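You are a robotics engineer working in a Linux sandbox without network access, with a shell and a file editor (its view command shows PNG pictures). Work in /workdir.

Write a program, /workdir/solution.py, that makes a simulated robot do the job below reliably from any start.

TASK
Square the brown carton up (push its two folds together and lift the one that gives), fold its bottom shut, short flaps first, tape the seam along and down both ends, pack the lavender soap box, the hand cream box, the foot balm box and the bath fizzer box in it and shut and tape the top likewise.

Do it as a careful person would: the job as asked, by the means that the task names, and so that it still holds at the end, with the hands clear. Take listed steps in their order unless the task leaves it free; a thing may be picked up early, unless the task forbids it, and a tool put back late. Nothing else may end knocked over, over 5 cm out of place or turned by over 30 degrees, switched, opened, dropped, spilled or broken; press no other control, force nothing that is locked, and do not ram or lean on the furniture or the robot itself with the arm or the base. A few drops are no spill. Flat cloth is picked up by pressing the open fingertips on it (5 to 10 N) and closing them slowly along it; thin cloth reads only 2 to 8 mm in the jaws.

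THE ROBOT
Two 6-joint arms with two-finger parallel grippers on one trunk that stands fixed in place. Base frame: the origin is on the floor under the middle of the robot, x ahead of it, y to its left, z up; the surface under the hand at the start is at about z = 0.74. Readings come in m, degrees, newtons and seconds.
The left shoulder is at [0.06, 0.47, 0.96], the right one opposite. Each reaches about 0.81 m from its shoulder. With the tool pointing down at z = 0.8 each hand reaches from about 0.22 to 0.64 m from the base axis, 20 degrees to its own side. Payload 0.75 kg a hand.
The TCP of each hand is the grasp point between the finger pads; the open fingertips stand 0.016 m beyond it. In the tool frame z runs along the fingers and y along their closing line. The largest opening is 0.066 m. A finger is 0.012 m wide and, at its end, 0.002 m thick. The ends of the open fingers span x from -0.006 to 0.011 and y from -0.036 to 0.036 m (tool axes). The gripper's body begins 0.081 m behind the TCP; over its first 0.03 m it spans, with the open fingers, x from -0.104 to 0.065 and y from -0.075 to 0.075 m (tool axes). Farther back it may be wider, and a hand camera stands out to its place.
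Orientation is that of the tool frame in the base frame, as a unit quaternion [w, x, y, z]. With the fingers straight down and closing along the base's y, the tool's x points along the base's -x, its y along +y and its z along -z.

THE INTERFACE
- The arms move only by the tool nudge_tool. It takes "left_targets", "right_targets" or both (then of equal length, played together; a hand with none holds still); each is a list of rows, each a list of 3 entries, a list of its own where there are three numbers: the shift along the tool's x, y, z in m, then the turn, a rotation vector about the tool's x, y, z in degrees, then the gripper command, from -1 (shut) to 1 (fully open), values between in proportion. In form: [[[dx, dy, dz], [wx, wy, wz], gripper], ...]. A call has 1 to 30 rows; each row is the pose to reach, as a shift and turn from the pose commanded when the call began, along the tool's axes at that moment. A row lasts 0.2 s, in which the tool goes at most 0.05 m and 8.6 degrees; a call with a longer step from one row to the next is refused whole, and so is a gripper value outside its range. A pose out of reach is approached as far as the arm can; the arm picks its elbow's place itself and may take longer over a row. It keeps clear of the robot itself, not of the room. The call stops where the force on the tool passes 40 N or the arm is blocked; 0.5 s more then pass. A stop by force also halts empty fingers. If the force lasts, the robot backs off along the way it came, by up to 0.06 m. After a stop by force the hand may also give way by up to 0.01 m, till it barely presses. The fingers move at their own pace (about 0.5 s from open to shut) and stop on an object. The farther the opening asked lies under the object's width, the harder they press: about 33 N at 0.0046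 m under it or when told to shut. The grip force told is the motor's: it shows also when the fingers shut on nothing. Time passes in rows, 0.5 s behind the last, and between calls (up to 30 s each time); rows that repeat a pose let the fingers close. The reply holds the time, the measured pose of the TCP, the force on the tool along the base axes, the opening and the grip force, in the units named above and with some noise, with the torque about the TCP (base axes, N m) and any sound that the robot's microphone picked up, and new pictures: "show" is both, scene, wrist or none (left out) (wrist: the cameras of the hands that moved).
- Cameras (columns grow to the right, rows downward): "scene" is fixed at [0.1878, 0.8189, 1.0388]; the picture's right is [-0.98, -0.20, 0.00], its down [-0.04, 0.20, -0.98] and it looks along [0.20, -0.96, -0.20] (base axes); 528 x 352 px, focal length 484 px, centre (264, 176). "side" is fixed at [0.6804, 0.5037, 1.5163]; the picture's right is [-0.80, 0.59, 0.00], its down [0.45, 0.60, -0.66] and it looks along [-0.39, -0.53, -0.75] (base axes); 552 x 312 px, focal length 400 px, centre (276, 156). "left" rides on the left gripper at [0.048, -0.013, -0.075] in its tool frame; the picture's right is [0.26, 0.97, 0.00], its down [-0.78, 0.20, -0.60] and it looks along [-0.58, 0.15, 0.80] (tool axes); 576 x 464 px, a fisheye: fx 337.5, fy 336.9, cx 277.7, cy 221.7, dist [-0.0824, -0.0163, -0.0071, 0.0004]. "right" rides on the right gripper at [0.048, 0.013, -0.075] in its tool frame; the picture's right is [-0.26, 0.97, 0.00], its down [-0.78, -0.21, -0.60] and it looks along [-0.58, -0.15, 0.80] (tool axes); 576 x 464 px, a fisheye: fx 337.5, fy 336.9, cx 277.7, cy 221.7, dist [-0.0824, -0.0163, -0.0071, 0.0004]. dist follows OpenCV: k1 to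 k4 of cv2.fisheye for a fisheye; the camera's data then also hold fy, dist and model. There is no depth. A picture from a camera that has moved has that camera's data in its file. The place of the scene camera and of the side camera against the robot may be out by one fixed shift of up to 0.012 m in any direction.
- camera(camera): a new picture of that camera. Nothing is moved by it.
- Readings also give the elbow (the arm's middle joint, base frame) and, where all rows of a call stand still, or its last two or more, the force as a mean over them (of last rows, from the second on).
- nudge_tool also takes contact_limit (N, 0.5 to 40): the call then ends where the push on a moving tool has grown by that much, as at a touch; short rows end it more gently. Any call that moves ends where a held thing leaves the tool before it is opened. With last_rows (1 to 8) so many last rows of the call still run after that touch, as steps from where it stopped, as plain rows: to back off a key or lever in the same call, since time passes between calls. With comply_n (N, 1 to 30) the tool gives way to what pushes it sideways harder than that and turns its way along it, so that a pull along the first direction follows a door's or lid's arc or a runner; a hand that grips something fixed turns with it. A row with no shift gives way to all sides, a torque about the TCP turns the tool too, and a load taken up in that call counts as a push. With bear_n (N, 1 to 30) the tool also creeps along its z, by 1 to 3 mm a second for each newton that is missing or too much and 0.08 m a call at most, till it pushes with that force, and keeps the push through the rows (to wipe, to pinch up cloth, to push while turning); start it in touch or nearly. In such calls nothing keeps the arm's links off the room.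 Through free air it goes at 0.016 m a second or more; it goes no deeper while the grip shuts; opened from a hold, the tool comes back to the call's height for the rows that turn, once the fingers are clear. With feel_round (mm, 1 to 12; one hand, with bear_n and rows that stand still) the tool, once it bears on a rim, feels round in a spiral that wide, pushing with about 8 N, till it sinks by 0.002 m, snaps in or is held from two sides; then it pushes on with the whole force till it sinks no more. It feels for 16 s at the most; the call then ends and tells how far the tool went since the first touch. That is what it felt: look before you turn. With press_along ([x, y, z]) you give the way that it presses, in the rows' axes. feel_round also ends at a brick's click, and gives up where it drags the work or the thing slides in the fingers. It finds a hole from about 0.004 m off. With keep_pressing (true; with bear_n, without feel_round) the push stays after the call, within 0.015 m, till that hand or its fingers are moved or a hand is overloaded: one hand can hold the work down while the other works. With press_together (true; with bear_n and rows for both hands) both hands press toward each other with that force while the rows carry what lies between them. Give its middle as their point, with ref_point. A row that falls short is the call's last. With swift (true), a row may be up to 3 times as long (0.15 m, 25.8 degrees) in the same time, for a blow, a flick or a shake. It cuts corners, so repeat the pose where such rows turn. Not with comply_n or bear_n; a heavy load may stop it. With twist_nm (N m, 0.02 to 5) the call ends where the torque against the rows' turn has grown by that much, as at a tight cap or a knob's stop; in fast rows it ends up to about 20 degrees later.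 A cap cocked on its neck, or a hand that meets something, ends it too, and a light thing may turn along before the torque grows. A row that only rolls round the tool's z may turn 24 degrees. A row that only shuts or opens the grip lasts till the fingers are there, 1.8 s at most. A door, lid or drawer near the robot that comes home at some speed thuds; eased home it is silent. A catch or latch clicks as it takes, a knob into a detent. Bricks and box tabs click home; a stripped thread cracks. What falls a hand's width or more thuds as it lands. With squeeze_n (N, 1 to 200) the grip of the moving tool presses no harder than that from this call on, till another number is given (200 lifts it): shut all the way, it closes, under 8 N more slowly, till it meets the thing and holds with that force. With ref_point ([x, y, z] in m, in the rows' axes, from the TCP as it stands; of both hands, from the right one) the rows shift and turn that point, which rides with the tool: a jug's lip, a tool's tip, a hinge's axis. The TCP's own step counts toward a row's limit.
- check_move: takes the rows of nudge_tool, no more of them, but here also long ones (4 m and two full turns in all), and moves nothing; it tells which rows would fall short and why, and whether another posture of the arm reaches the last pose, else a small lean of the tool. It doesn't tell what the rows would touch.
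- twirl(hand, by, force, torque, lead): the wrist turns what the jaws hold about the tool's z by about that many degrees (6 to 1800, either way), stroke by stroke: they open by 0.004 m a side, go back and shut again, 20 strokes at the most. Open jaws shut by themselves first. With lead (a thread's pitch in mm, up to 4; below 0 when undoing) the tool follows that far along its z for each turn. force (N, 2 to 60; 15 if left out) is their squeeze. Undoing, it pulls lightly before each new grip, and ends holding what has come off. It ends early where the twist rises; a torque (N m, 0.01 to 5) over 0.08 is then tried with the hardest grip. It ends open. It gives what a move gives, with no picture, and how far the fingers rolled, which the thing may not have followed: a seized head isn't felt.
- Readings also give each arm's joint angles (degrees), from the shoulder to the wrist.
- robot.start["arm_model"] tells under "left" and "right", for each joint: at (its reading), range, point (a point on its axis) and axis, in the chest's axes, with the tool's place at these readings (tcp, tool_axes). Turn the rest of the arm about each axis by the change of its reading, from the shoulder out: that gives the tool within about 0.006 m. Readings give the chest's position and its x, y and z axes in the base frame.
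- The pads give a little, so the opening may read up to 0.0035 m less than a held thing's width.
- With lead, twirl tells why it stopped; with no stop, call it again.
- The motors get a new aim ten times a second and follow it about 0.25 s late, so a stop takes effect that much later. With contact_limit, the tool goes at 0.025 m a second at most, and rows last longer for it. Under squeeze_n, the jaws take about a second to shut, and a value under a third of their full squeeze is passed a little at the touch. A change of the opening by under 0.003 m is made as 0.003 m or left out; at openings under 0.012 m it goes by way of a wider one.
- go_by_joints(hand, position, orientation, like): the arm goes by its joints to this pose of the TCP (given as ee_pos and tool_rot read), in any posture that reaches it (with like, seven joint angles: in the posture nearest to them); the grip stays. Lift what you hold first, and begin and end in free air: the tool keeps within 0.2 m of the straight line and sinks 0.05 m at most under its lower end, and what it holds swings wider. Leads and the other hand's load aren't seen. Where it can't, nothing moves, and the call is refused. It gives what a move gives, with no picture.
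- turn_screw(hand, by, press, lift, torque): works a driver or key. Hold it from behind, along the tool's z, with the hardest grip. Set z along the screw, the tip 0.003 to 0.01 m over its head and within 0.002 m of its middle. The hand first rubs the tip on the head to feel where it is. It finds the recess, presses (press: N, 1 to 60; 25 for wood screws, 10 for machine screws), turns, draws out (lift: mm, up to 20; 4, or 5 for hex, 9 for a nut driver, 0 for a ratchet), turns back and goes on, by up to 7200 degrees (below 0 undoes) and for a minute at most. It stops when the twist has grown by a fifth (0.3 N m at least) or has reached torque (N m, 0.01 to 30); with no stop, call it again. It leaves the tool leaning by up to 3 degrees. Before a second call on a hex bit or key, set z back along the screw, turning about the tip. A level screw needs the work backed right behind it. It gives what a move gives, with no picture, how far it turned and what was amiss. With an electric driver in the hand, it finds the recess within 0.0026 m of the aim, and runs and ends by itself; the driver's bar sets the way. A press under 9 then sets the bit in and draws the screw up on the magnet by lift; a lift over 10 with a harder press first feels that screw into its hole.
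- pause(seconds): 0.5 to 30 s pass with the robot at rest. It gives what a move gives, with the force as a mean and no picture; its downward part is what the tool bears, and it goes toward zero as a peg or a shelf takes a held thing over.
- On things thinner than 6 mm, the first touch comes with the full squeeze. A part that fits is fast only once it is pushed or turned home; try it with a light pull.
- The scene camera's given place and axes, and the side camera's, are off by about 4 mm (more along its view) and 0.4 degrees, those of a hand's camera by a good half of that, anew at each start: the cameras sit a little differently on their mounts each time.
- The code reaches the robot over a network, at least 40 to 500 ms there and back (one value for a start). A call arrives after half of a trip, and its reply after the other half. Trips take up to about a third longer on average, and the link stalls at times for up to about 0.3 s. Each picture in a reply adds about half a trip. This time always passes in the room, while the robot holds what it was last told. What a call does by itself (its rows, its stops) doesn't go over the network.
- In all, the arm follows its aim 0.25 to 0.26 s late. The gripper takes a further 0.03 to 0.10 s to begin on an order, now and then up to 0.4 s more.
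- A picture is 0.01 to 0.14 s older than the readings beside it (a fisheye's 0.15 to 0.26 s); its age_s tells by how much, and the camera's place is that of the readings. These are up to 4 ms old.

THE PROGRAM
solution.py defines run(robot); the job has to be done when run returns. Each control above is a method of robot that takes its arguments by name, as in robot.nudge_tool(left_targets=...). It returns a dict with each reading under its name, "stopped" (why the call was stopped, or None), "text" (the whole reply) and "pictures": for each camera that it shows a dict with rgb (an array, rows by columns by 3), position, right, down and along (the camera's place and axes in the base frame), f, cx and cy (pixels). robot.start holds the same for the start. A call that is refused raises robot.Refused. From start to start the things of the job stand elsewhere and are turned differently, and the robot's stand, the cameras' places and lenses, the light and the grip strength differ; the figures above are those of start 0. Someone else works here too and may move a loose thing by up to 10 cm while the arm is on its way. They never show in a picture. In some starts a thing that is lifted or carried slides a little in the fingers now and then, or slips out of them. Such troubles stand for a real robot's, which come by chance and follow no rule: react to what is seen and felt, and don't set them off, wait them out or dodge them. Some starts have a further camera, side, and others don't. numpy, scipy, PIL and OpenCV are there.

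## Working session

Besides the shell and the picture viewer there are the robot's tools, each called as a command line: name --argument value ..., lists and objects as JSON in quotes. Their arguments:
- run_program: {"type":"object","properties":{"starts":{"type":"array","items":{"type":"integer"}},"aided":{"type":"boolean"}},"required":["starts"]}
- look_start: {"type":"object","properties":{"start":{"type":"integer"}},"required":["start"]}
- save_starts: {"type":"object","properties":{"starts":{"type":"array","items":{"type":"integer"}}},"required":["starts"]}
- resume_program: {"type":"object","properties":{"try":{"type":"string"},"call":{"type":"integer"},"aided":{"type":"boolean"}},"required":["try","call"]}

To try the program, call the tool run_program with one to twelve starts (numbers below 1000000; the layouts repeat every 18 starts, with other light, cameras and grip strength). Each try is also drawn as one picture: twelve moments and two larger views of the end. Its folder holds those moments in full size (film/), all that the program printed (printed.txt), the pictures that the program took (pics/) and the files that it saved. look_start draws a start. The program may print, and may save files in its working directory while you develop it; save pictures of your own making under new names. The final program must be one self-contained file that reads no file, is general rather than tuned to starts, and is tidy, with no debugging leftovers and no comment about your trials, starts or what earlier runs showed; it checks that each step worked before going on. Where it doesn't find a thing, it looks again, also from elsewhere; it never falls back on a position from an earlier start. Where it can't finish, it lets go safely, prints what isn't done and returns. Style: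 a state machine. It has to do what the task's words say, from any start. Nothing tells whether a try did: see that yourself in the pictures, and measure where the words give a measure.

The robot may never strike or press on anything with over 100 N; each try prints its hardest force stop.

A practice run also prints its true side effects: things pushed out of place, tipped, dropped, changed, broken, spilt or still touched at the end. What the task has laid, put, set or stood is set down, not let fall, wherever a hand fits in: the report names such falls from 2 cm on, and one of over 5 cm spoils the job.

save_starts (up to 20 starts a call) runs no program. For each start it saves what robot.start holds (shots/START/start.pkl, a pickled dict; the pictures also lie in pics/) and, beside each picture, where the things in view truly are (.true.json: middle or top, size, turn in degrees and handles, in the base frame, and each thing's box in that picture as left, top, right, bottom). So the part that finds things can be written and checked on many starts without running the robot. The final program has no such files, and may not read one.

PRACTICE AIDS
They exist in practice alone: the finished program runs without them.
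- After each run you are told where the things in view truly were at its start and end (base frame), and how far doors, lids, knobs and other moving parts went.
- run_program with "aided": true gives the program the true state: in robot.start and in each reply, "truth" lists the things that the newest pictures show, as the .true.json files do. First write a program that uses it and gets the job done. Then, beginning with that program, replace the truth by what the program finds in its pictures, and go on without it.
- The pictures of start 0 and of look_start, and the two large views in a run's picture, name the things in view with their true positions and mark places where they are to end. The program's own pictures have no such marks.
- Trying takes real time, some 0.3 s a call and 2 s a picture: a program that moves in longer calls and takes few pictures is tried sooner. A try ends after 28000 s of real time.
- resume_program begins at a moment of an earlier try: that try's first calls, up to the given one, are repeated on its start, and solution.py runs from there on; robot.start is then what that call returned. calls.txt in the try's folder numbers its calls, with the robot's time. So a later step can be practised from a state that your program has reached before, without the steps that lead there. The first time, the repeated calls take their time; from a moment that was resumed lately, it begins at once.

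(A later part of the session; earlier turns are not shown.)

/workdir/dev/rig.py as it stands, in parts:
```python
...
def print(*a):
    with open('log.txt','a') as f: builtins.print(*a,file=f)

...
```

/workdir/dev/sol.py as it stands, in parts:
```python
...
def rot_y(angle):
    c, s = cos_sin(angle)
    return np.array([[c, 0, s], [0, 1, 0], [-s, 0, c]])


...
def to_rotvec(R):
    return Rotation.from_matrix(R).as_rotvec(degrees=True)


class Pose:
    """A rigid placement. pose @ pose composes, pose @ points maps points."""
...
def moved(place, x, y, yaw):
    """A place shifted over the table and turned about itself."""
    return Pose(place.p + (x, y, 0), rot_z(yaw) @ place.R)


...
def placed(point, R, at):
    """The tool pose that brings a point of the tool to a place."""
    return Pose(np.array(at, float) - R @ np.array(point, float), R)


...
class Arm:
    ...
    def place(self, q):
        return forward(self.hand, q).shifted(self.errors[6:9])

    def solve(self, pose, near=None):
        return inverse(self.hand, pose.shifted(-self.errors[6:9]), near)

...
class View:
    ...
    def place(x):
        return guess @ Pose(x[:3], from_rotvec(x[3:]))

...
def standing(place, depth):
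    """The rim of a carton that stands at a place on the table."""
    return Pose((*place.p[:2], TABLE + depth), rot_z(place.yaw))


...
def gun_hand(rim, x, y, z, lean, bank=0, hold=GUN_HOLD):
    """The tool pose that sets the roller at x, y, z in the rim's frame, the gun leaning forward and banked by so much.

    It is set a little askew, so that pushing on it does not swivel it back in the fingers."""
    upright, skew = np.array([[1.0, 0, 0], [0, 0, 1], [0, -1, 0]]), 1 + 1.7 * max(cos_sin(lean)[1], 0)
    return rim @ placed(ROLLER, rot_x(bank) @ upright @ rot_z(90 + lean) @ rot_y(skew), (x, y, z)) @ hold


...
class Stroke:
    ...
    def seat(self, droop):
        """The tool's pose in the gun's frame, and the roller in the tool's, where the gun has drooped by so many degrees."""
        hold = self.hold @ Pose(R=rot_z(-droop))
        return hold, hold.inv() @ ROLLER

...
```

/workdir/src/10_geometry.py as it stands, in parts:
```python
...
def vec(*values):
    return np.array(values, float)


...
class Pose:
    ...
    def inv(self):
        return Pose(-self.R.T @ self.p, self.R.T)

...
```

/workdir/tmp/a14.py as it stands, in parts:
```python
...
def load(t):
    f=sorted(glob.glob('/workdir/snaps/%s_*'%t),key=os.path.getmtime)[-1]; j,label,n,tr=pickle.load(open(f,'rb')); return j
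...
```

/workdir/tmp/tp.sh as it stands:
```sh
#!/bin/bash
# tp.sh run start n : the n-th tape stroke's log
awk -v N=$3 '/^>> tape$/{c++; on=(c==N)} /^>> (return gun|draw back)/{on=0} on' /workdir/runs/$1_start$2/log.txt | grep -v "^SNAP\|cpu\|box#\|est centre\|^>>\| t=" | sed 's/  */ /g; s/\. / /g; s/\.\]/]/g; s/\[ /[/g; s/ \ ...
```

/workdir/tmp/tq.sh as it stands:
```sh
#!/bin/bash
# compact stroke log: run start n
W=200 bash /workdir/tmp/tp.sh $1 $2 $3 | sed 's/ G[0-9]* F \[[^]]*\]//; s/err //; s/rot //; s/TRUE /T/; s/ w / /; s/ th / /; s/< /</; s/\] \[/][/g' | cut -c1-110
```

```bash
cd /workdir && grep -n "def fetch_gun" src/80_job.py && sed -n '/def fetch_gun/,/def turn_over/p' src/80_job.py && cat tmp/k2.py && cat tmp/a14.py && sed -n '/^class Arm/,$p' src/20_motion.py
```

```text
236:    def fetch_gun(self):
    def fetch_gun(self):
        """Take the tape gun by its handle."""
        self.find_carton()
        for _ in range(3):
            grasp = self.gun @ GUN_GRASP
            self.go("right", [grasp.shifted(0, 0, 0.09), grasp], OPEN)
            place, share = fit_gun([self.look("right")], self.gun)
            if share > 0.4 and place.gap(self.gun)[0] < 0.015:
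                break
            self.find_gun([])
        else:
            raise Trouble("the tape gun does not lie where it was seen")
        self.gun, grasp = place, place @ GUN_GRASP
        self.move(right=[grasp.shifted(0, 0, 0.05), grasp.shifted(0, 0, 0.01)], speed=0.06, opening=0.046)
        self.settle("right")
        self.move(right=grasp, speed=0.025, hold=1)
        self.settle("right", within=0.003)
        self.grip("right", SHUT, 6)
        expect(abs(self.right.width - HANDLE_WIDTH) < 0.005, "the fingers are not on the gun's handle")
        self.right.holds, self.right.load, self.right.source = "tape gun", GUN_LOAD, self.gun_home @ GUN_GRASP
        self.move(right=grasp.shifted(0, 0, 0.15), speed=0.05, hold=2)
        return "tape" if self.right.has_grip() and measure_hold(self.look("right"), self.right.pose) else "retake_gun"

    def retake_gun(self):
        """The gun has slipped in the fingers or out of them: take it afresh."""
        self.empty_hand("right")
        return "fetch_gun"

    def tape(self):
        """Lead the gun up the far wall and along the seam."""
        rim = self.carton.rim
        self.move(self.left.source, speed=0.05)
        self.go("right", taping_plan(rim)[0][2])
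        hold = measure_hold(self.look("right"), self.right.pose)
        if not hold:
            return "retake_gun"
        stroke = self.stroke = Stroke(self, rim, hold, (-0.15, 0, -0.02, 9, 0, 0))
        stroke.climb(0.003)
        stroke.run((-0.094, -0.004, 0.032, TOP_LEAN, 0, 0))
        stroke.correct(0.003)
        x = -0.087 + stroke.trail()
        stroke.run((x - 0.006, -0.004, 0.032, TOP_LEAN, 0, 0), (x, -0.004, SEAM, TOP_LEAN, 2, -6))
        stroke.roll(-0.005, x + 0.024, -0.036, -0.01)
        self.rise("left", height=0.075)
        self.move([hold_down(rim, 0.06), hold_down(rim, 0, 3), hold_down(rim, 0, 16)], speed=0.06, hold=1)
        stroke.roll(-0.008, 0.026, 0.06)
        stroke.expect_whole("the seam")
        return "tape_end"

    def tape_end(self):
        """Lead the gun over the near edge, down that wall, and tip it back, which cuts the tape."""
        stroke = self.stroke
        height = stroke.station[2]
        stroke.run((0.09, -0.008, height, TOP_LEAN, 1, -7), (0.094, -0.008, height + 0.018, 12, 0, 0),
                   (0.094, -0.01, height + 0.022, EDGE_LEAN, 0, 0))
        stroke.correct()
        stroke.feel_top()
        if stroke.hears("snap"):
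            stroke.lay("the near edge", (0.07, -0.01, SEAM, EDGE_LEAN, 0, -5))
        stroke.feel_edge(-0.01, self.carton.skew)
        stroke.descend(-0.008)
        stroke.cut()
        self.done(BOTTOM if self.carton.depth == ON_FLAPS else TOP)
        return "return_gun"

    def return_gun(self):
        """Put the tape gun away and let go of the carton."""
        self.end_stroke()
        self.empty_hand("right")
        self.rise("left")
        self.left.holds = None
        return "turn_over" if self.carton.depth == ON_FLAPS else "clear_carton"

    def end_stroke(self):
        stroke, self.stroke = self.stroke, None
        if stroke:
            stroke.leave()

    def turn_over(self):
import sys; sys.dont_write_bytecode=True; sys.path.insert(0,'/workdir/tmp')
from a14 import *
j=load(sys.argv[1]); s=j.stroke; print(s.rim.p,s.rim.yaw,np.round(s.q))
def play(d):
    for q,_ in d['right'][::2]:
        hold,_r=s.seat(0); g=s.rim.inv()@s.arm.place(q)@hold.inv(); print(np.round(q),'th %.1f'%np.degrees(np.arcsin(g.R[1,0])),'lean %.0f'%np.degrees(np.arctan2(-g.R[0,0],-g.R[2,0])),'tw %.0f'%np.degrees(np.arccos(g.R[1,2])))
j.play=play; Arm.has_grip=lambda a:True
h=s.station[2]
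s.run((0.09, -0.008, h, TOP_LEAN, 1, -7), (0.094, -0.008, h + 0.018, 12, 0, 0),(0.094, -0.01, h + 0.022, EDGE_LEAN, 0, 0))
import sys,glob,pickle; sys.dont_write_bytecode=True; sys.path.insert(0,'/workdir/dev')
import lab; from lab import *
def load(t):
    f=sorted(glob.glob('/workdir/snaps/%s_*'%t),key=os.path.getmtime)[-1]; j,label,n,tr=pickle.load(open(f,'rb')); return j
if __name__=='__main__':
  for t in ('262.1','395.8'):
    j=load(t); print('flat',j.flat.p,j.flat.yaw,'ease',j.squaring_ease(j.flat))
    places = [moved(SQUARING_PLACE, x, y, yaw) for x in np.arange(-0.09, 0.12, 0.015) for y in np.arange(-0.135, 0.1, 0.015) for yaw in (0, -10, 10, -20, 20)]
    t0=time.time(); goal = easiest(by_distance(places, SQUARING_PLACE), j.squaring_ease); print('goal',goal.p,goal.yaw,j.squaring_ease(goal),time.time()-t0)
    way = slide_way(j.flat, goal, lambda place: j.clearance(place @ block_points(*FLAT_BLOCK), "carton"))
    way=[j.flat]+way
    axes = {hand: [aim(SIDE[hand] * heading, tilt, roll) for tilt in (25, 12, 35) for heading in (70, 40, 90) for roll in (180, 90, -90)] for hand in HANDS}
    def ease(hand, path):
        pressed = min(STAND.distance(pose.shifted(0, 0, -0.025) @ HAND_BODY) for pose in path)
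        return pressed > 0 and min(pressed / 0.015, j.ease([(hand, hand_points(SHUT), path)], 'carton'))
    for hand,pts in (('left',[(-.03,0),(-.05,0),(-.07,0),(-.03,-.04),(-.07,-.04),(-.07,.04)]),('right',[(.17,0),(.2,0)])):
        for p in pts: print(hand,p,j.flat@(*p,0),np.round(max(ease(hand,dragging(way,(*p,FLAT_TOP),R)) for R in axes[hand]),2))
class Arm:
    """One arm. Poses are true ones; `errors` tells how the motors' readings differ from them."""

    def __init__(self, hand, reply):
        self.hand = hand
        self.errors = np.zeros(15)
        self.reply = reply
        self.sent, self.unsure = self.read_pose(), False
        self.opening = OPEN
        self.holds, self.load, self.source = None, NO_LOAD, None
        self.trim = np.zeros(6)
        self.drift = np.zeros(6)
        self.gains = np.ones(3)
        self.lens = View(reply["pictures"][hand], self)
        self.q = self.joints()

    def read_pose(self):
        w, x, y, z = self.reply[self.hand + "_tool_rot"]
        return Pose(self.reply[self.hand + "_ee_pos"], Rotation.from_quat([x, y, z, w]).as_matrix())

    def read_joints(self):
        told = np.delete(self.reply[self.hand + "_joint angles"], 2) * JOINT_SIGN[self.hand]
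        q = inverse(self.hand, self.read_pose(), told)
        return q if q is not None and np.abs(q - told).max() < 1 else told

    def joints(self):
        return self.read_joints() + self.errors[:6]

    def place(self, q):
        return forward(self.hand, q).shifted(self.errors[6:9])

    def solve(self, pose, near=None):
        return inverse(self.hand, pose.shifted(-self.errors[6:9]), near)

    @property
    def pose(self):
        """Where the tool is."""
        return self.place(self.joints())

    @property
    def target(self):
        """Where the tool was last asked to be."""
        return self.place(self.q)

    @property
    def width(self):
        return self.reply[self.hand + "_width"]

    @property
    def force(self):
        return np.array(self.reply[self.hand + "_ft_force"])

    def has_grip(self):
        """Whether there is still something between the fingers."""
        return self.width > 0.012

    def miss(self, touch):
        """From where a touch should be to where that point of the tool is."""
        return self.pose @ touch.point - touch.at

    def slopes(self, q, point):
        """How a point of the tool moves with each joint, in m a radian."""
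        return np.array([self.place(q + e) @ point - self.place(q) @ point for e in 0.01 * np.eye(6)]) / np.radians(0.01)

    def give(self, q, force, point):
        """How far the soft joints have to be overdriven to push with this force at a point of the tool."""
        return self.slopes(q, point) @ force / JOINT_STIFFNESS

    def stiffness(self, point):
        """The force it takes to displace a point of the tool, in N a metre."""
        slopes = self.slopes(self.q, point)
        return np.linalg.inv(slopes.T @ (np.radians(1 / JOINT_STIFFNESS)[:, None] * slopes))

    def lack(self, force):
        """How much harder to press down for this force. Near its shoulder, more of the arm's reading is friction."""
        reach = np.linalg.norm((self.target.p - SHOULDER[self.hand])[:2])
        return np.clip((force + np.interp(reach, (0.3, 0.6), (6, 0)) - self.force[2]) / 1.35, -12, 6)

    def pushing(self, pose):
        """The pose to ask for so that the tool pushes as a touch demands."""
        q = self.solve(pose, self.q) if isinstance(pose, Touch) else None
        return pose if q is None else self.place(q + self.give(q, pose.force, pose.point))

    def lag(self, q):
        """How far the joints are expected to rest from their command, by weight and friction."""
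        shoulder, elbow = gravity_load(self.hand, q)
        sag = vec(0, 0.14 * shoulder - 0.5, 0.1 * elbow - 0.3, 0.1, 0.1, 0)
        friction = vec(0.08, 0.2 + 0.08 * abs(shoulder), 0.28, 0.25, 0.2, 0.2)
        return sag - friction * self.drift

    def turn(self, change):
        """Note which way the joints go. A trim outlasts neither a reversal nor a long way."""
        drift = np.clip(self.drift + change / 0.3, -1, 1)
        self.trim, self.drift = self.trim * np.exp(-0.7 * np.abs(drift - self.drift) - np.abs(change).max() / 30), drift

    def command(self, q):
        """The pose to send so that the joints come to q. It steps over a straight wrist, on which a row would stall."""
        self.turn(q - self.q)
        self.q = q
        sent = q - self.errors[:6] - self.lag(q) + self.trim
        sent[4] = np.copysign(max(abs(sent[4]), 1.5), sent[4])
        return forward(self.hand, sent)

    def astray(self):
        """Whether the tool is farther from its command than soft joints can explain."""
        distance, angle = self.read_pose().gap(self.sent)
        return distance > 0.07 or angle > 14

    def halted(self, sent):
        """Take over the pose at which a call was stopped. A stop also lets an idle arm go slack."""
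        self.sent, self.unsure = sent, True
        q = inverse(self.hand, self.sent, self.read_joints())
        q = (self.read_joints() if q is None else q) + self.errors[:6] - self.trim
        self.q = q + self.lag(q)


class Rig:
    """The two arms and their cameras."""

    def __init__(self, robot):
        self.robot = robot
        self.arms = {hand: Arm(hand, robot.start) for hand in HANDS}
        self.left, self.right = self.arms["left"], self.arms["right"]
        self.heard = ""

    def call(self, name, **arguments):
        reply = getattr(self.robot, name)(**arguments)
        for arm in self.arms.values():
            if arm.hand + "_ee_pos" in reply:
                arm.reply = reply
        self.heard += " ".join(re.findall(r"heard:( .*)", reply["text"]))
        return reply

    def wait(self, seconds=0.5):
        self.call("pause", seconds=seconds)

    def look(self, hand):
        """A picture from a hand's camera, taken when the hand has come to rest."""
        self.wait()
        return View(self.call("camera", camera=hand)["pictures"][hand], self.arms[hand])

    def play(self, tracks, **options):
        """Run rows of (joints, opening) for one or both hands. Returns why it stopped, or None."""
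        arms = [self.arms[hand] for hand in tracks]
        poses, openings = [[arm.sent for arm in arms]], [None]
        for row in zip(*tracks.values()):
            last, new = poses[-1], [arm.command(q) for arm, (q, _) in zip(arms, row)]
            count = int(np.max([np.array(a.gap(b)) / LONGEST_ROW for a, b in zip(last, new)])) + 1
            poses += [[a.toward(b, (i + 1) / count) for a, b in zip(last, new)] for i in range(count)]
            openings += [[opening for _, opening in row]] * count
        first, leeway = 0, 0.02
        while first < len(poses) - 1:
            paths, rows = list(zip(*poses[first:first + 29])), {}
            for arm, path, widths in zip(arms, paths, zip(*openings[first + 1:first + 29])):
                steps = [path[0].inv() @ pose for pose in path[1:]]
                rows[arm.hand + "_targets"] = [[s.p.tolist(), to_rotvec(s.R).tolist(), float(np.clip(2 * w / OPEN - 1, -1, 1))]
                                               for s, w in zip(steps, widths)]
                arm.opening = widths[-1]
            reply = self.call("nudge_tool", **rows, **options)
            stopped, short = reply["stopped"], re.search(r"\(row (\d+):.*? short by ([\d.]+) m and ([\d.]+)", reply["text"])
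            count = int(short.group(1)) if short else len(paths[0]) - 1
            first += count
            leeway -= max(float(short.group(2)), 0.004 * float(short.group(3)), 0.004) if short else 0
            for arm, path in zip(arms, paths):
                arm.sent = self.stopped_at(arm, path, reply["text"]) if stopped else path[count]
                if arm.astray():
                    arm.sent, leeway = arm.read_pose(), -1
                arm.unsure |= bool(short)
            if stopped or leeway < 0:
                for arm in self.arms.values() if stopped else arms:
                    arm.halted(arm.sent if arm in arms else arm.read_pose())
                return stopped or FELL_SHORT
        return None

    @staticmethod
    def stopped_at(arm, poses, text):
        """The commanded pose after a stop: the measured one, or the point on the rows' line nearest to it."""
        here = arm.read_pose()
        row = re.search(r"in row (\d+)", text)
        if "on the row's line" not in text or not row:
            return here
        poses, nearest = poses[:int(row.group(1)) + 1], []
        for a, b in zip(poses, poses[1:]):
            step = b.p - a.p
            nearest.append(a.toward(b, np.clip((here.p - a.p) @ step / (step @ step + 1e-12), 0, 1)))
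        return min(nearest, key=lambda pose: np.linalg.norm(pose.p - here.p))

    def anchor(self, hand):
        """In free air: if the commanded pose is in doubt, as after a stop, command the present one outright."""
        arm = self.arms[hand]
        if not arm.unsure and np.all(np.array(arm.pose.gap(arm.target)) < (0.028, 3.5)):
            return
        q = arm.joints()
        if q[2] < STRETCHED_ELBOW:
            q += (0, -12, 20, 0, -8, 0)
        pose, like = arm.command(q), np.insert((q - arm.errors[:6]) * JOINT_SIGN[hand], 2, 0)
        with suppress(self.robot.Refused):
            self.call("go_by_joints", hand=hand, position=pose.p.tolist(), like=like.tolist(),
                      orientation=np.roll(Rotation.from_matrix(pose.R).as_quat(), 1).tolist())
            arm.sent, arm.unsure = pose, False

    def move(self, *paths, **options):
        """Like lead, where nothing should stop the hands."""
        stopped = self.lead(*paths, **options)
        expect(not stopped, f"the hands were stopped: {stopped}")

    def lead(self, left=None, right=None, speed=0.12, turn=30.0, hold=0, opening=None, **options):
        """Straight lines through poses (one, or a list) for one or both hands, in step. Returns why they stopped, or None."""
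        paths = {hand: list(map(self.arms[hand].pushing, path if isinstance(path, list) else [path]))
                 for hand, path in zip(HANDS, (left, right)) if path is not None}
        tracks = {hand: [] for hand in paths}
        last = {hand: self.arms[hand].target for hand in paths}
        for k in range(max(map(len, paths.values()))):
            goal = {hand: path[min(k, len(path) - 1)] for hand, path in paths.items()}
            distance, angle = np.max([last[hand].gap(goal[hand]) for hand in paths], axis=0)
            count = max(1, int(np.ceil(max(distance / min(speed * ROW_TIME, ROW_SHIFT * 0.8),
                                           angle / min(turn * ROW_TIME, ROW_TURN)) - 1e-3)))
            for hand, track in tracks.items():
                arm = self.arms[hand]
                for i in range(count):
                    q = arm.solve(last[hand].toward(goal[hand], (i + 1) / count), track[-1][0] if track else arm.q)
                    if joint_margin(q - arm.errors[:6] if q is not None else None) < 0:
                        raise Trouble(f"the {hand} hand cannot reach {np.round(goal[hand].p, 3)}")
                    track.append((q, arm.opening if opening is None else opening))
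            last = goal
        return self.play({hand: track + track[-1:] * hold for hand, track in tracks.items()}, **options)

    def swing(self, hand, postures):
        """Go by the joints through these postures."""
        arm, track = self.arms[hand], []
        for last, q in zip([arm.q] + postures, postures):
            fine = [arm.place(between) for between in np.linspace(last, q, 9)]
            distance, angle = 8 * np.max([a.gap(b) for a, b in zip(fine, fine[1:])], axis=0)
            straight = np.abs(np.linspace(last[4], q[4], 50) - arm.errors[4]).min() < 4
            rows = max(distance / (ROW_SHIFT * 0.8), angle / ROW_TURN, np.abs(q - last).max() / 8, 1) * (1.5 if straight else 1)
            track += list(np.linspace(last, q, 1 + int(np.ceil(rows)))[1:])
        return self.play({hand: [(q, arm.opening) for q in track]})

    def grip(self, hand, opening, hold=4, **options):
        return self.play({hand: [(self.arms[hand].q, opening)] * hold}, **options)

    def settle(self, *hands, within=0.002):
        """In free air: trim the command till the tool rests where it was asked to."""
        for _ in range(4):
            off = [self.arms[hand] for hand in hands]
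            off = [arm for arm in off if np.any(np.array(arm.pose.gap(arm.target)) > (within, 1.0))]
            if not off:
                return
            for arm in off:
                change, trim = arm.q - arm.joints(), arm.trim
                arm.turn(change * (np.abs(change) > 0.1))
                arm.trim = np.clip(trim + 0.8 * change, -2.5, 2.5)
            self.play({arm.hand: [(arm.q, arm.opening)] * 2 for arm in off})
```

```bash
cd /workdir && python3 tmp/k2.py 700.5; cat tmp/k1.py; bash tmp/tq.sh 092 24 1 | tail -42
```

```text
[ 0.361 -0.085  0.911] 174.21855368004879 [ 41.  -4.  96.  41.  53. 121.]
[ 42.  -4.  97.  41.  53. 122.] th -0.8 lean 1 tw 1
[ 43.  -5.  98.  40.  52. 122.] th -0.8 lean 1 tw 1
[ 44.  -6.  99.  40.  51. 123.] th -0.9 lean 1 tw 1
[ 45.  -7. 100.  40.  50. 124.] th -0.9 lean 1 tw 1
[ 46.  -9. 102.  39.  49. 124.] th -2.1 lean 2 tw 2
[ 48. -12. 104.  38.  45. 123.] th -4.4 lean 6 tw 5
[ 51. -16. 106.  36.  42. 123.] th -6.5 lean 10 tw 7
[ 53. -18. 109.  33.  38. 123.] th -7.6 lean 14 tw 8
[ 56. -21. 113.  30.  34. 123.] th -8.7 lean 18 tw 9
[ 59. -23. 116.  27.  30. 123.] th -9.9 lean 22 tw 10
[ 62. -25. 119.  24.  26. 123.] th -11.2 lean 26 tw 12
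[ 64. -27. 122.  21.  23. 123.] th -12.6 lean 29 tw 13
[ 66. -29. 125.  18.  19. 123.] th -14.1 lean 33 tw 15
[ 68. -31. 128.  15.  16. 122.] th -15.8 lean 36 tw 17
[ 70. -32. 131.  13.  12. 121.] th -17.6 lean 40 tw 19
[ 72. -34. 135.  11.   8. 120.] th -19.7 lean 43 tw 21
[ 74. -36. 139.  10.   3. 117.] th -22.0 lean 47 tw 23
[ 75. -37. 144.  10.  -2. 113.] th -24.5 lean 52 tw 26
[ 77. -38. 149.  11.  -9. 108.] th -27.2 lean 57 tw 28
[ 81. -38. 155.  15. -20. 100.] th -29.8 lean 65 tw 30
[ 89. -31. 162.  21. -41.  89.] th -31.1 lean 75 tw 31
[101. -14. 164.  32. -66.  82.] th -27.9 lean 85 tw 28
import sys; sys.dont_write_bytecode=True; sys.path.insert(0,'/workdir/tmp')
from a14 import *
j=load('395.8'); arm=j.right
def grasp(x,h): return placed(FINGERTIP, aim(0), (x, -0.018, h))
def hold(x,h):
    pivot = vec(0.003, 0, 0.008); return grasp(x,h) @ Pose(pivot, rot_y(-32 - 600 * h)) @ Pose(-pivot)
def hand(rim,x,y,z,lean,bank,H):
    upright, skew = np.array([[1.0, 0, 0], [0, 0, 1], [0, -1, 0]]), 1 + 1.7 * max(cos_sin(lean)[1], 0)
    return rim @ placed(ROLLER, rot_x(bank)@upright @ rot_z(90 + lean) @ rot_y(skew), (x, y, z)) @ H
for name,rim in (('bottom',standing(BOTTOM_PLACE,ON_FLAPS)),('top',standing(TOP_PLACE,ON_BOTTOM))):
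  for gx,h in ((-.058,.005),(-.046,.013)):
    H=hold(gx,h)
    up=[hand(rim,*s,0,H) for s in [(-0.15, 0, -0.02, 9), (-0.095, 0, -0.036, 11),(-.1,0,-.006,22)] + [(x, 0, SEAM, TOP_LEAN) for x in (-0.09, 0, 0.09)]]
    t=best_track(arm,up); print(name,gx,'upright',t and round(comfort(t),2), t and np.round(t)[:,4])
    for bank in (0,15,25):
        for z in (-.01,-.037):
            L=next(l for l in range(95,40,-1) if STAND.distance(hand(rim,.115,0,z,l,bank,H)@HAND_BODY)>.015)
            for l in sorted({min(L,82),L}):
                q=best_track(arm,[hand(rim,.094,0,.015,min(L,82),0,H),hand(rim,.113,0,z,l,bank,H)],-1)
                print('   bank',bank,'z',z,'lean',l,q and round(comfort(q),2),q and np.round(q[-1]))
 hold 13.8 21.7
#313 [-130 3 -34 12 0 0 0 0][-3 0 8] 21.7 T[-125 -3 -50][-0.3 -0.6] 0.1
#315 [-130 3 -34 12 0 0 0 0][-1 0 4] 21.7 T[-127 -3 -46][-0.4 -0.4] 0.2
#317 [-104 3 -31 12 5 0 0 0][1 0 3] 22.2 T[-115 -4 -42][-0.2 3.1] 1.1
#319 [-101 3 -20 15 5 0 0 0][2 -2 4] 22.5 T[-115 -4 -32][0.6 3.5] 2.0
#321 [-99 3 -10 20 5 0 0 0][3 -2 3] 22.5 T[-116 -5 -19][0.7 4] 2.5 <rip>
#323 [-97 3 -1 26 5 0 0 0][5 -2 3] 22.5 T[-114 -5 -9][0.7 3.3] 2.9 <rip>
#325 [-96 0 24 6 3 0 0 0][-14 6 0] 21.7 T[-83 -13 14][-0.2 0.5] 1.5 <rip>
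#327 [-94 -4 32 1 0 0 0 0][2 -4 1] 21.7 T[-95 -8 20][-0.1 0.3] 0.5
#329 [-94 -4 32 1 0 0 0 0][2 -2 -1] 21.7 T[-93 -10 23][-0.3 -0.1] 0.5
#331 [-80 -4 16 1 2 -6 0 0][-2 3 -8] 21.7 T[-74 -12 14][-1 -0.7] 0.4 <rip>
#333 [-56 -5 23 1 1 -7 0 0][1 -2 0] 21.7 T[-54 -7 14][-1.1 -0.5] -0.2 <rip>
#335 [-36 -5 24 1 1 -7 0 0][5 -4 0] 21.7 T[-37 -6 14][-0.8 -0.6] -0.1 <rip>
#337 [-36 -5 24 1 1 -7 0 0][-1 0 0] 21.7 T[-29 -9 14][-1 -0.9] -0.2
#339 [-10 -5 23 1 1 -7 0 0][0 0 0] 21.7 T[-5 -9 14][-1.3 -1] -0.2 <rip>
#343 [26 -8 23 1 1 -7 0 0][0 -1 0] 21.7 T[31 -6 14][-1.2 -1] -0.3 <rip>
#345 [60 -8 23 1 1 -7 0 0][0 0 0] 21.7 T[67 -5 14][-1.7 -1.5] -0.3 <rip>
#349 [94 -10 45 82 0 0 0 0][-2 1 4] 22.0 T[90 -9 30][-1.8 -1.9] 24.6 <rip snap>
#351 [94 -10 45 82 0 0 0 0][0 -2 3] 22.0 T[88 -7 30][-1.5 -2.2] 21.9
#353 [94 -10 16 82 0 -5 0 0][3 -7 1] 22.0 T[84 1 13][-1.2 1] 2.3 <rip>
#355 [70 -10 16 82 0 -5 0 0][2 -5 2] 22.0 T[61 -2 14][-1 1.7] 0.5 <rip>
#357 [70 -10 16 82 0 -5 0 0][2 -4 2] 22.0 T[60 -2 14][-1 1.9] 0.5
#359 [70 -10 16 82 0 -5 0 0][1 0 2] 22.0 T[62 -5 12][-1.6 1.5] 0.5
#361 [104 -10 12 82 0 -3 0 0][4 0 -2] 22.0 T[94 -6 12][-1.2 1.4] 2.3 <rip>
#363 [111 -10 12 82 0 -3 0 0][3 0 -2] 22.0 T[101 -7 14][-0.6 2] 2.9
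#365 [118 -10 12 82 0 -3 0 0][-3 2 7] 22.0 T[117 -3 -6][-2.7 -1.3] 1.1
#367 [124 -8 12 82 0 0 0 0][2 3 1] 21.7 T[122 -4 1][-2.4 -0.9] -2.5
#369 [122 -8 -1 90 0 0 0 15][1 3 1] 21.7 T[120 -4 -9][-2 -1.1] -0.2
#371 [117 -8 -1 90 -2 0 0 15][1 3 2] 21.7 T[116 -1 -10][-2.7 -1.4] -1.3 <rip>
#373 [114 -8 -7 90 -4 0 0 15][-2 3 1] 21.7 T[116 -2 -14][-2.3 -1.1] -0.8
#375 [113 -8 -17 90 -5 0 0 15][-3 5 1] 22.0 T[116 -4 -27][-2 -1.9] -0.7 <rip>
#377 [113 -8 -30 90 -5 0 1 15][-3 6 -2] 22.0 T[116 -4 -34][-2.6 -2] -0.8
#379 [115 -8 -30 54 -3 0 1 15][8 2 0] 22.5 T[116 -2 -44][-1.9 -4.2] -7.3 <rip>
#381 [117 -8 -30 45 -3 0 1 15][11 0 0] 22.5 T[117 -4 -44][-0.8 -4.4] -7.7
#383 [119 -8 -30 35 -3 0 1 15][12 1 0] 22.5 T[119 -8 -44][-0.2 -4.4] -9.3
#385 [121 -8 -30 25 -3 0 1 15][11 0 0] 22.5 T[122 -10 -44][0.5 -4.2] -10.4
#387 [123 -8 -30 18 -3 0 1 15][11 2 -2] 22.5 T[125 -12 -42][0.3 -4.5] -11.4
```

```bash
cd /workdir && cat > tmp/k3.py <<'E'
import sys; sys.dont_write_bytecode=True; sys.path.insert(0,'/workdir/tmp')
from a14 import *
j=load('700.5'); s=j.stroke; arm=s.arm
hold,roller=s.seat(0)
def show(q):
    g=s.rim.inv()@arm.place(q)@hold.inv(); return '%s th %.1f lean %.0f tw %.0f'%(np.round(q),np.degrees(np.arcsin(g.R[1,0])),np.degrees(np.arctan2(-g.R[0,0],-g.R[2,0])),np.degrees(np.arccos(g.R[1,2])))
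q=s.q
for lean in range(0,91,8):
    w=gun_hand(s.rim,.094,-.01,.04,lean,0,hold)
    print(lean,np.round(arm.solve(w,vec(40,0,100,40,50,120))),np.round(arm.solve(w,vec(80,0,100,70,-60,60))))
E
python3 tmp/k3.py; sed -n '/^def inverse/,/^def /p' src/10_geometry.py; grep -n "BOTTOM_PLACE\|TOP_PLACE" src/*.py | head -20
```

```text
0 [ 46.  -7.  96.  37.  53. 129.] [ 46.  -7.  96.  37.  53. 129.]
8 [ 52. -12. 101.  28.  45. 133.] [ 52. -12. 101.  28.  45. 133.]
16 [ 60. -16. 106.  15.  38. 140.] [ 60. -16. 106.  15.  38. 140.]
24 [ 68. -19. 111.  -3.  32. 154.] [ 68. -19. 111. 177. -32. -26.]
32 [ 77. -20. 116. -27.  30. 174.] [ 77. -20. 116. 153. -30.  -6.]
40 [ 86. -20. 120. -52.  32. 194.] [ 86. -20. 120. 128. -32.  14.]
48 [ 94. -18. 124. -70.  38. 210.] [ 94. -18. 124. 110. -38.  30.]
56 [100. -15. 127. -83.  45. 220.] [100. -15. 127.  97. -45.  40.]
64 [106. -10. 130.  88. -53.  47.] [106. -10. 130.  88. -53.  47.]
72 [110.  -4. 133.  81. -61.  52.] [110.  -4. 133.  81. -61.  52.]
80 [112.   3. 134.  76. -69.  57.] [112.   3. 134.  76. -69.  57.]
88 [114.  11. 135.  72. -77.  60.] [114.  11. 135.  72. -77.  60.]
def inverse(hand, pose, near=None):
    """Joint angles for a tool pose, in the posture nearest to `near`; None if out of reach."""
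    w = pose.p - HAND * pose.R[:, 2] - SHOULDER[hand]
    upper, span = np.linalg.norm(UPPER_ARM), np.linalg.norm(w)
    if not 0.05 < span < upper + FOREARM - 1e-3:
        return None
    crook = np.arctan2(UPPER_ARM[0], UPPER_ARM[2])
    at_shoulder = np.arccos((upper ** 2 + span ** 2 - FOREARM ** 2) / (2 * upper * span))
    at_elbow = np.arccos((upper ** 2 + FOREARM ** 2 - span ** 2) / (2 * upper * FOREARM))
    arm = np.degrees([np.arctan2(w[1], w[0]),
                      np.arctan2(np.hypot(w[0], w[1]), w[2]) - at_shoulder - crook,
                      np.pi - at_elbow + crook])
    M = (rot_z(arm[0]) @ rot_y(arm[1] + arm[2])).T @ pose.R
    wrist = np.degrees([np.arctan2(M[1, 2], M[0, 2]), np.arccos(np.clip(M[2, 2], -1, 1)), np.arctan2(M[2, 1], -M[2, 0])])
    if near is None:
        return np.r_[arm, wrist]
    postures = [np.r_[arm, near[3:] + wrap(x - near[3:])] for x in (wrist, wrist * (1, -1, 1) + (180, 0, 180))]
    return min(postures, key=lambda q: np.abs(q - near).sum())


def joint_margin(q):
src/80_job.py:6:BOTTOM_PLACE, TOP_PLACE = on_table(0.395, -0.08, 167), on_table(0.385, -0.11, 158)
src/80_job.py:203:            self.place_carton(self.closing_ease, TOP_PLACE)
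src/80_job.py:222:            self.place_carton(self.closing_ease, BOTTOM_PLACE)
```

```bash
cd /workdir && cat > tmp/k3.py <<'E'
import sys; sys.dont_write_bytecode=True; sys.path.insert(0,'/workdir/tmp')
from a14 import *
j=load('700.5'); s=j.stroke; arm=s.arm
def grasp(x,h): return placed(FINGERTIP, aim(0), (x, -0.018, h))
def holdf(x,h):
    pivot = vec(0.003, 0, 0.008); return grasp(x,h) @ Pose(pivot, rot_y(-32 - 600 * h)) @ Pose(-pivot)
def info(rim,hold,q):
    g=rim.inv()@arm.place(q)@hold.inv(); return np.degrees(np.arcsin(g.R[1,0])),np.degrees(np.arctan2(-g.R[0,0],-g.R[2,0])),np.degrees(np.arccos(g.R[1,2]))
def crossing(rim,hold,at):
    roller=hold.inv()@ROLLER; best=[]
    for lean in range(10,70,5):
        w=gun_hand(rim,*at,lean,0,hold)
        def mis(x):
            q=np.r_[x[:3],50,0,x[3]]; t=arm.place(q)
            return np.r_[(t@roller-w@roller)/.0003,to_rotvec(w.R.T@t.R)/3]
        x=least_squares(mis,vec(70,-25,125,100)).x; q=np.r_[x[:3],50,0,x[3]]
        best.append((abs(info(rim,hold,q)[2]),lean,np.round(info(rim,hold,q),1),np.round(q)))
    return min(best,key=lambda b:b[0])[1:]
for nm,H in (('old',holdf(-.058,.005)),('new',holdf(-.046,.0138))):
    print(nm,'this',crossing(s.rim,H,(.094,-.01,.04)))
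    for name,place,d in (('bottom',BOTTOM_PLACE,ON_FLAPS),('top',TOP_PLACE,ON_BOTTOM)):
        for dy in (0,-8,8):
            print(nm,name,dy,crossing(standing(moved(place,0,0,dy),d),H,(.094,-.01,.04)))
H=holdf(-.046,.0138)
for at in ((.06,-.01,.04),(.12,-.01,.04),(.094,-.03,.04),(.094,.01,.04),(.094,-.01,.06)): print(at,crossing(s.rim,H,at))
E
python3 tmp/k3.py; sed -n '/def closing_ease/,/^    def /p' src/*.py; sed -n '/def place_carton/,/^    def /p' src/*.py
```

```text
old this (35, array([-16.7,  36.1,  16.8]), array([ 72., -33., 137.,  50.,   0.,  93.]))
old bottom 0 (30, array([-17.3,  30.9,  17.4]), array([ 66., -25., 130.,  50.,   0.,  99.]))
old bottom -8 (20, array([-19.8,  20.2,  19.9]), array([ 63., -22., 126.,  50.,   0., 110.]))
old bottom 8 (40, array([-13.5,  40.7,  13.6]), array([ 70., -29., 134.,  50.,   0.,  88.]))
old top 0 (15, array([-12.6,  15.7,  12.7]), array([ 61., -19., 131.,  50.,   0., 113.]))
old top -8 (10, array([-13.6,   8. ,  13.6]), array([ 58., -17., 128.,  50.,   0., 121.]))
old top 8 (25, array([-10.6,  25.3,  10.7]), array([ 64., -22., 134.,  50.,   0., 103.]))
new this (35, array([-19.9,  36.7,  20.2]), array([ 70., -36., 140.,  50.,   0.,  93.]))
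new bottom 0 (30, array([-20.5,  31.3,  20.7]), array([ 65., -27., 133.,  50.,   0.,  98.]))
new bottom -8 (20, array([-23.2,  20.4,  23.2]), array([ 62., -24., 130.,  50.,   0., 110.]))
new bottom 8 (40, array([-16.7,  41.2,  16.8]), array([ 68., -31., 137.,  50.,   0.,  87.]))
new top 0 (15, array([-16.1,  15.9,  16.1]), array([ 60., -21., 134.,  50.,   0., 113.]))
new top -8 (10, array([-17. ,   7.9,  17. ]), array([ 57., -19., 132.,  50.,   0., 121.]))
new top 8 (25, array([-14.1,  25.6,  14.1]), array([ 63., -24., 137.,  50.,   0., 102.]))
(0.06, -0.01, 0.04) (40, array([-17.1,  41.1,  17.2]), array([ 67., -32., 138.,  50.,   0.,  88.]))
(0.12, -0.01, 0.04) (35, array([-22.2,  34.7,  22.3]), array([ 73., -38., 142.,  50.,   0.,  95.]))
(0.094, -0.03, 0.04) (35, array([-19.5,  35.8,  19.6]), array([ 70., -31., 136.,  50.,   0.,  93.]))
(0.094, 0.01, 0.04) (40, array([-20.8,  39.9,  20.9]), array([ 70., -41., 145.,  50.,   0.,  89.]))
(0.094, -0.01, 0.06) (40, array([-22.2,  40.4,  22.3]), array([ 71., -38., 141.,  50.,   0.,  89.]))
    def closing_ease(self, carton):
        """For the bottom: long flaps, tape and turning over. For the top, where it cannot be moved in between: all flaps and tape."""
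        plan = folding_plan(carton.rim, min(*carton.angles[::2], 50) - 5) + taping_plan(carton.rim)
        if carton.depth == ON_BOTTOM:
            return self.ease(creasing_plan(carton) + plan, "carton")
        shut = Carton(carton.rim, carton.depth, [90] * 4)
        swept = np.vstack([shut.at(flipped(shut, angle, 0.02)).points() for angle in (45, 90, 135)])
        return min(self.ease(plan + flipping_plan(shut), "carton"), self.clearance(swept, "carton") / 0.015)

    def fold_short_flaps(self):
    def place_carton(self, ease, best, turns=range(-20, 21, 5)):
        """Unless ease(carton) is good where it stands, bring the carton to the nearest place to the best one where it is."""
        def worth(rim):
            value = ease(self.carton.at(rim))
            return value > 0 and min(value, self.carton_room(rim))

        self.carton = self.carton.facing(best.yaw)
        if worth(self.carton.rim) > 0.6:
            return
        places = [moved(best, x, y, yaw) for x in np.arange(-0.09, 0.1, 0.01) for y in np.arange(-0.1, 0.1, 0.0125) for yaw in turns]
        goal = easiest((standing(place, self.carton.depth) for place in by_distance(places, best)), worth)
        expect(goal, "there is no place on the table for the next step")
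        for _ in range(4):
            if worth(self.carton.rim) > 0.8 * worth(goal) or not self.carry_carton(goal):
                break
            self.find_carton()
            self.carton = self.carton.facing(best.yaw)
            if worth(self.carton.rim) > 0.3 * worth(goal):
                break
        expect(worth(self.carton.rim) > 0, "the carton could not be brought to its place")


# ----------------------------------------------------------------- the job

SQUARING_PLACE, CREASING_PLACE = on_table(0.39, -0.05, -90), on_table(0.38, -0.1, 110)
BOTTOM_PLACE, TOP_PLACE = on_table(0.395, -0.08, 167), on_table(0.385, -0.11, 158)
SQUARING, BOTTOM, TOP = "squaring the carton", "shutting and taping the bottom", "shutting and taping the top"
TIDYING = "putting the tray back"
MOST_FAILURES, MOST_VISITS = 3, 12


class Job(Workbench):
    """The state machine. Each state is a method that returns the name of the next one, or raises Trouble."""

    def __init__(self, robot):
```

```bash
cd /workdir && for r in 090:19 090:14 090:17 090:24 089:14; do echo == $r; grep -h "\[ *9[0-9] .* 82 " runs/${r%:*}_start${r#*:}/log.txt | head -5 | cut -c1-170; done; cat tmp/tq.sh
```

```text
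== 090:19
#323 [ 94 -10  40  82   0   0   0] err [ 1  3 -2] w 21.6 G33 F [-2  3 -2] TRUE [ 88. -15.  43.] rot [0.9 0.6] th 9.7
#325 [ 94 -10  16  82   0  -5   0] err [ 2 -3  4] w 21.6 G33 F [-2  4 -1] TRUE [87. -9. 12.] rot [1.  0.6] th 1.8
#706 [ 94 -10  35  82   0   0   0] err [ 1  3 -5] w 21.6 G33 F [-2  3 -2] TRUE [ 94. -10.  41.] rot [-0.1 -0.2] th 1.9
#708 [ 94 -10  35  82   0   0   0] err [-1  3 -6] w 21.6 G33 F [ 0 -1 -2] TRUE [ 95. -11.  40.] rot [ 0.4 -0.5] th 2.5
#710 [ 94 -10  35  82   0   0   0] err [ 0  1 -1] w 21.6 G33 F [ 0 -1 -2] TRUE [94. -7. 34.] rot [-0.2 -0.5] th 1.8
== 090:14
#319 [ 94 -10  41  82   0   0   0] err [3 0 0] w 21.6 G26 F [-2  3 -2] TRUE [87. -7. 34.] rot [ 0.  -1.3] th 5.4
#321 [ 94 -10  16  82   0  -5   0] err [ 4 -4 -1] w 21.6 G26 F [-1  3  1] TRUE [84. -2. 14.] rot [-0.2 -0.2] th 3.0
#640 [ 94 -19  34  82   0   0   0] err [ 3  1 -1] w 21.6 G25 F [-3  4 -2] TRUE [ 93. -16.  31.] rot [-0.9 -1.4] th 0.8
#642 [ 94 -19  16  82   0  -5   0] err [3 0 0] w 21.6 G25 F [ 1 -2  1] TRUE [ 92. -13.  14.] rot [-1.  -0.8] th 1.3
== 090:17
#370 [ 94 -10  33  82   0   0   0] err [ 1 -1  5] w 20.1 G21 F [-1  4 -2] TRUE [99.  6. 16.] rot [-1.5 -2.8] th 4.0
#372 [ 94 -10  33  82   0   0   0] err [0 2 1] w 20.1 G21 F [ 0  2 -3] TRUE [100.   3.  21.] rot [-1.3 -2.3] th 4.6
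#374 [ 94 -10  16  82   0  -5   0] err [ 0 -2  3] w 20.1 G21 F [ 2 -1  0] TRUE [96.  6. 12.] rot [-0.9  0.6] th 4.6
#424 [ 98 -12 -10  82  -5   0  14] err [-15   7  -2] w 23.4 G21 F [13 -3 -7] TRUE [121.  42.  -8.] rot [-13.1 -10.9] th -11.7
#426 [ 98 -12 -23  82  -5   0  15] err [-15   7  -1] w 23.4 G21 F [12  0  0] TRUE [121.  45. -19.] rot [-14. -11.] th -12.2
== 090:24
#828 [ 94 -10  42  82   0   0   0] err [-1  1  6] w 21.7 G21 F [-2  2 -2] TRUE [88. -8. 19.] rot [-1.2 -3. ] th 10.1
#830 [ 94 -10  42  82   0   0   0] err [1 0 0] w 21.7 G21 F [-3  3 -3] TRUE [88. -6. 24.] rot [-1.4 -3.4] th 7.1
#832 [ 94 -10  16  82   0  -5   0] err [ 2 -4  2] w 21.7 G21 F [-2  4  1] TRUE [84. -0. 12.] rot [-1.5  0.8] th 1.0
#1220 [ 94 -10  42  82   0   0   0] err [0 2 4] w 21.7 G21 F [-4  3 -3] TRUE [91. -4. 29.] rot [-1.9 -1.7] th 1.7
#1222 [ 94 -10  42  82   0   0   0] err [0 1 0] w 21.7 G21 F [-4  2 -3] TRUE [90. -3. 33.] rot [-1.8 -1.8] th 1.2
== 089:14
#!/bin/bash
# compact stroke log: run start n
W=200 bash /workdir/tmp/tp.sh $1 $2 $3 | sed 's/ G[0-9]* F \[[^]]*\]//; s/err //; s/rot //; s/TRUE /T/; s/ w / /; s/ th / /; s/< /</; s/\] \[/][/g' | cut -c1-110
```

```bash
cd /workdir && cat > tmp/k4.py <<'E'
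import sys; sys.dont_write_bytecode=True; sys.path.insert(0,'/workdir/tmp')
from a14 import *
j=load('700.5'); s=j.stroke; arm=s.arm
def grasp(x,h): return placed(FINGERTIP, aim(0), (x, -0.018, h))
def holdf(x,h):
    pivot = vec(0.003, 0, 0.008); return grasp(x,h) @ Pose(pivot, rot_y(-32 - 600 * h)) @ Pose(-pivot)
def info(rim,hold,q):
    g=rim.inv()@arm.place(q)@hold.inv(); return np.degrees(np.arcsin(g.R[1,0])),np.degrees(np.arctan2(-g.R[0,0],-g.R[2,0])),np.degrees(np.arccos(g.R[1,2]))
def old(rim,hold,at):
    roller=hold.inv()@ROLLER; q=arm.solve(gun_hand(rim,*at,1,0,hold),vec(40,0,100,40,50,120)); out=[]
    for lean in np.linspace(1,82,36):
        w=gun_hand(rim,*at,lean,0,hold); last=q
        q=least_squares(lambda q:np.r_[(arm.place(q)@roller-w@roller)/.0003,to_rotvec(w.R.T@arm.place(q).R)/3,(q-last)/vec(30,30,30,2.5,30,30)],q).x; out.append(q)
    return out
def new(rim,hold,at,end=82):
    roller=hold.inv()@ROLLER; q=arm.solve(gun_hand(rim,*at,1,0,hold),vec(40,0,100,40,50,120)); e=arm.solve(gun_hand(rim,*at,end,0,hold),vec(100,0,130,70,-60,60)); out=[]
    for q0 in np.linspace(q,e,30):
        # wrist by the joints, arm holds the roller in place
        w=gun_hand(rim,*at,1,0,hold)@roller
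        x=least_squares(lambda x:arm.place(np.r_[x,q0[3:]])@roller-w,q0[:3]).x; out.append(np.r_[x,q0[3:]])
    return out
def mid(rim,hold,at,end=82):
    roller=hold.inv()@ROLLER; q=arm.solve(gun_hand(rim,*at,1,0,hold),vec(40,0,100,40,50,120)); e=arm.solve(gun_hand(rim,*at,end,0,hold),vec(100,0,130,70,-60,60)); out=[]
    for q0 in np.linspace(q,e,30):
        w=gun_hand(rim,*at,1,0,hold)@roller
        def mis(x):
            t=arm.place(np.r_[x[:3],q0[3:5],x[3]]); g=rim.inv()@t@hold.inv()
            return np.r_[(t@roller-w)/.0003,(g.R[1]-(0,0,1))*20,(x[3]-q0[5])/30]
        x=least_squares(mis,q0[[0,1,2,5]]).x; out.append(np.r_[x[:3],q0[3:5],x[3]])
    return out
at=(.094,-.01,.04)
for nm,H in (('old',holdf(-.058,.005)),('new',holdf(-.046,.0138))):
  for rn,rim in (('this',s.rim),('bottom',standing(BOTTOM_PLACE,ON_FLAPS)),('top',standing(TOP_PLACE,ON_BOTTOM))):
    for f in (old,new,mid):
        P=f(rim,H,at); I=np.array([info(rim,H,q) for q in P]); print(nm,rn,f.__name__,'max th %.0f tw %.0f'%(np.abs(I[:,0]).max(),I[:,2].max()),'elbow %.0f'%np.max(P,0)[2],'step %.0f'%np.abs(np.diff(P,axis=0)).max())
        if nm=='new' and rn=='this' and f!=old:
            for q,i in list(zip(P,I))[::3]: print('   ',np.round(q),np.round(i))
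E
python3 tmp/k4.py; grep -c snap runs/090_start*/log.txt; grep -h snap runs/090_start{19,14}/log.txt | cut -c1-150
```

```text
old this old max th 24 tw 24 elbow 157 step 11
old this new max th 17 tw 19 elbow 144 step 6
old this mid max th 17 tw 18 elbow 145 step 5
old bottom old max th 26 tw 26 elbow 151 step 11
old bottom new max th 18 tw 19 elbow 137 step 5
old bottom mid max th 18 tw 19 elbow 138 step 5
old top old max th 22 tw 23 elbow 146 step 8
old top new max th 17 tw 17 elbow 140 step 5
old top mid max th 17 tw 17 elbow 140 step 5
new this old max th 30 tw 30 elbow 165 step 13
new this new max th 20 tw 23 elbow 147 step 6
    [ 47.  -7.  97.  36.  52. 129.] [-1.  1.  1.]
    [ 49. -17. 111.  40.  39. 122.] [-8.  8.  8.]
    [ 53. -26. 122.  44.  26. 114.] [-13.  15.  14.]
    [ 59. -32. 132.  48.  14. 107.] [-17.  23.  18.]
    [ 67. -35. 139.  52.   1.  99.] [-20.  31.  21.]
    [ 75. -36. 144.  56. -12.  92.] [-20.  38.  23.]
    [ 85. -34. 147.  60. -24.  85.] [-20.  45.  22.]
    [ 94. -29. 147.  64. -37.  77.] [-18.  53.  20.]
    [103. -21. 145.  68. -50.  70.] [-14.  62.  15.]
    [110.  -7. 140.  72. -62.  62.] [-8. 73.  8.]
new this mid max th 21 tw 21 elbow 148 step 5
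    [ 47.  -7.  97.  36.  52. 129.] [-1.  1.  1.]
    [ 49. -18. 111.  40.  39. 120.] [-8.  9.  8.]
    [ 54. -26. 123.  44.  26. 110.] [-13.  18.  13.]
    [ 61. -32. 133.  48.  14. 100.] [-17.  28.  17.]
    [ 69. -35. 140.  52.   1.  90.] [-20.  37.  20.]
    [ 79. -36. 145.  56. -12.  81.] [-21.  45.  21.]
    [ 88. -33. 147.  60. -24.  73.] [-20.  53.  20.]
    [ 97. -27. 148.  64. -37.  67.] [-18.  60.  18.]
    [105. -18. 145.  68. -50.  63.] [-14.  67.  14.]
    [111.  -6. 140.  72. -62.  59.] [-8. 76.  8.]
new bottom old max th 35 tw 36 elbow 159 step 13
new bottom new max th 21 tw 22 elbow 140 step 6
new bottom mid max th 22 tw 22 elbow 141 step 5
new top old max th 32 tw 32 elbow 155 step 12
new top new max th 20 tw 21 elbow 143 step 5
new top mid max th 21 tw 21 elbow 143 step 6
runs/090_start14/log.txt:2
runs/090_start17/log.txt:6
runs/090_start19/log.txt:2
runs/090_start24/log.txt:8
   ! 376 heard: snap
   ! 729 heard: snap
   ! 340 heard: snap
   ! 661 heard: snap
```

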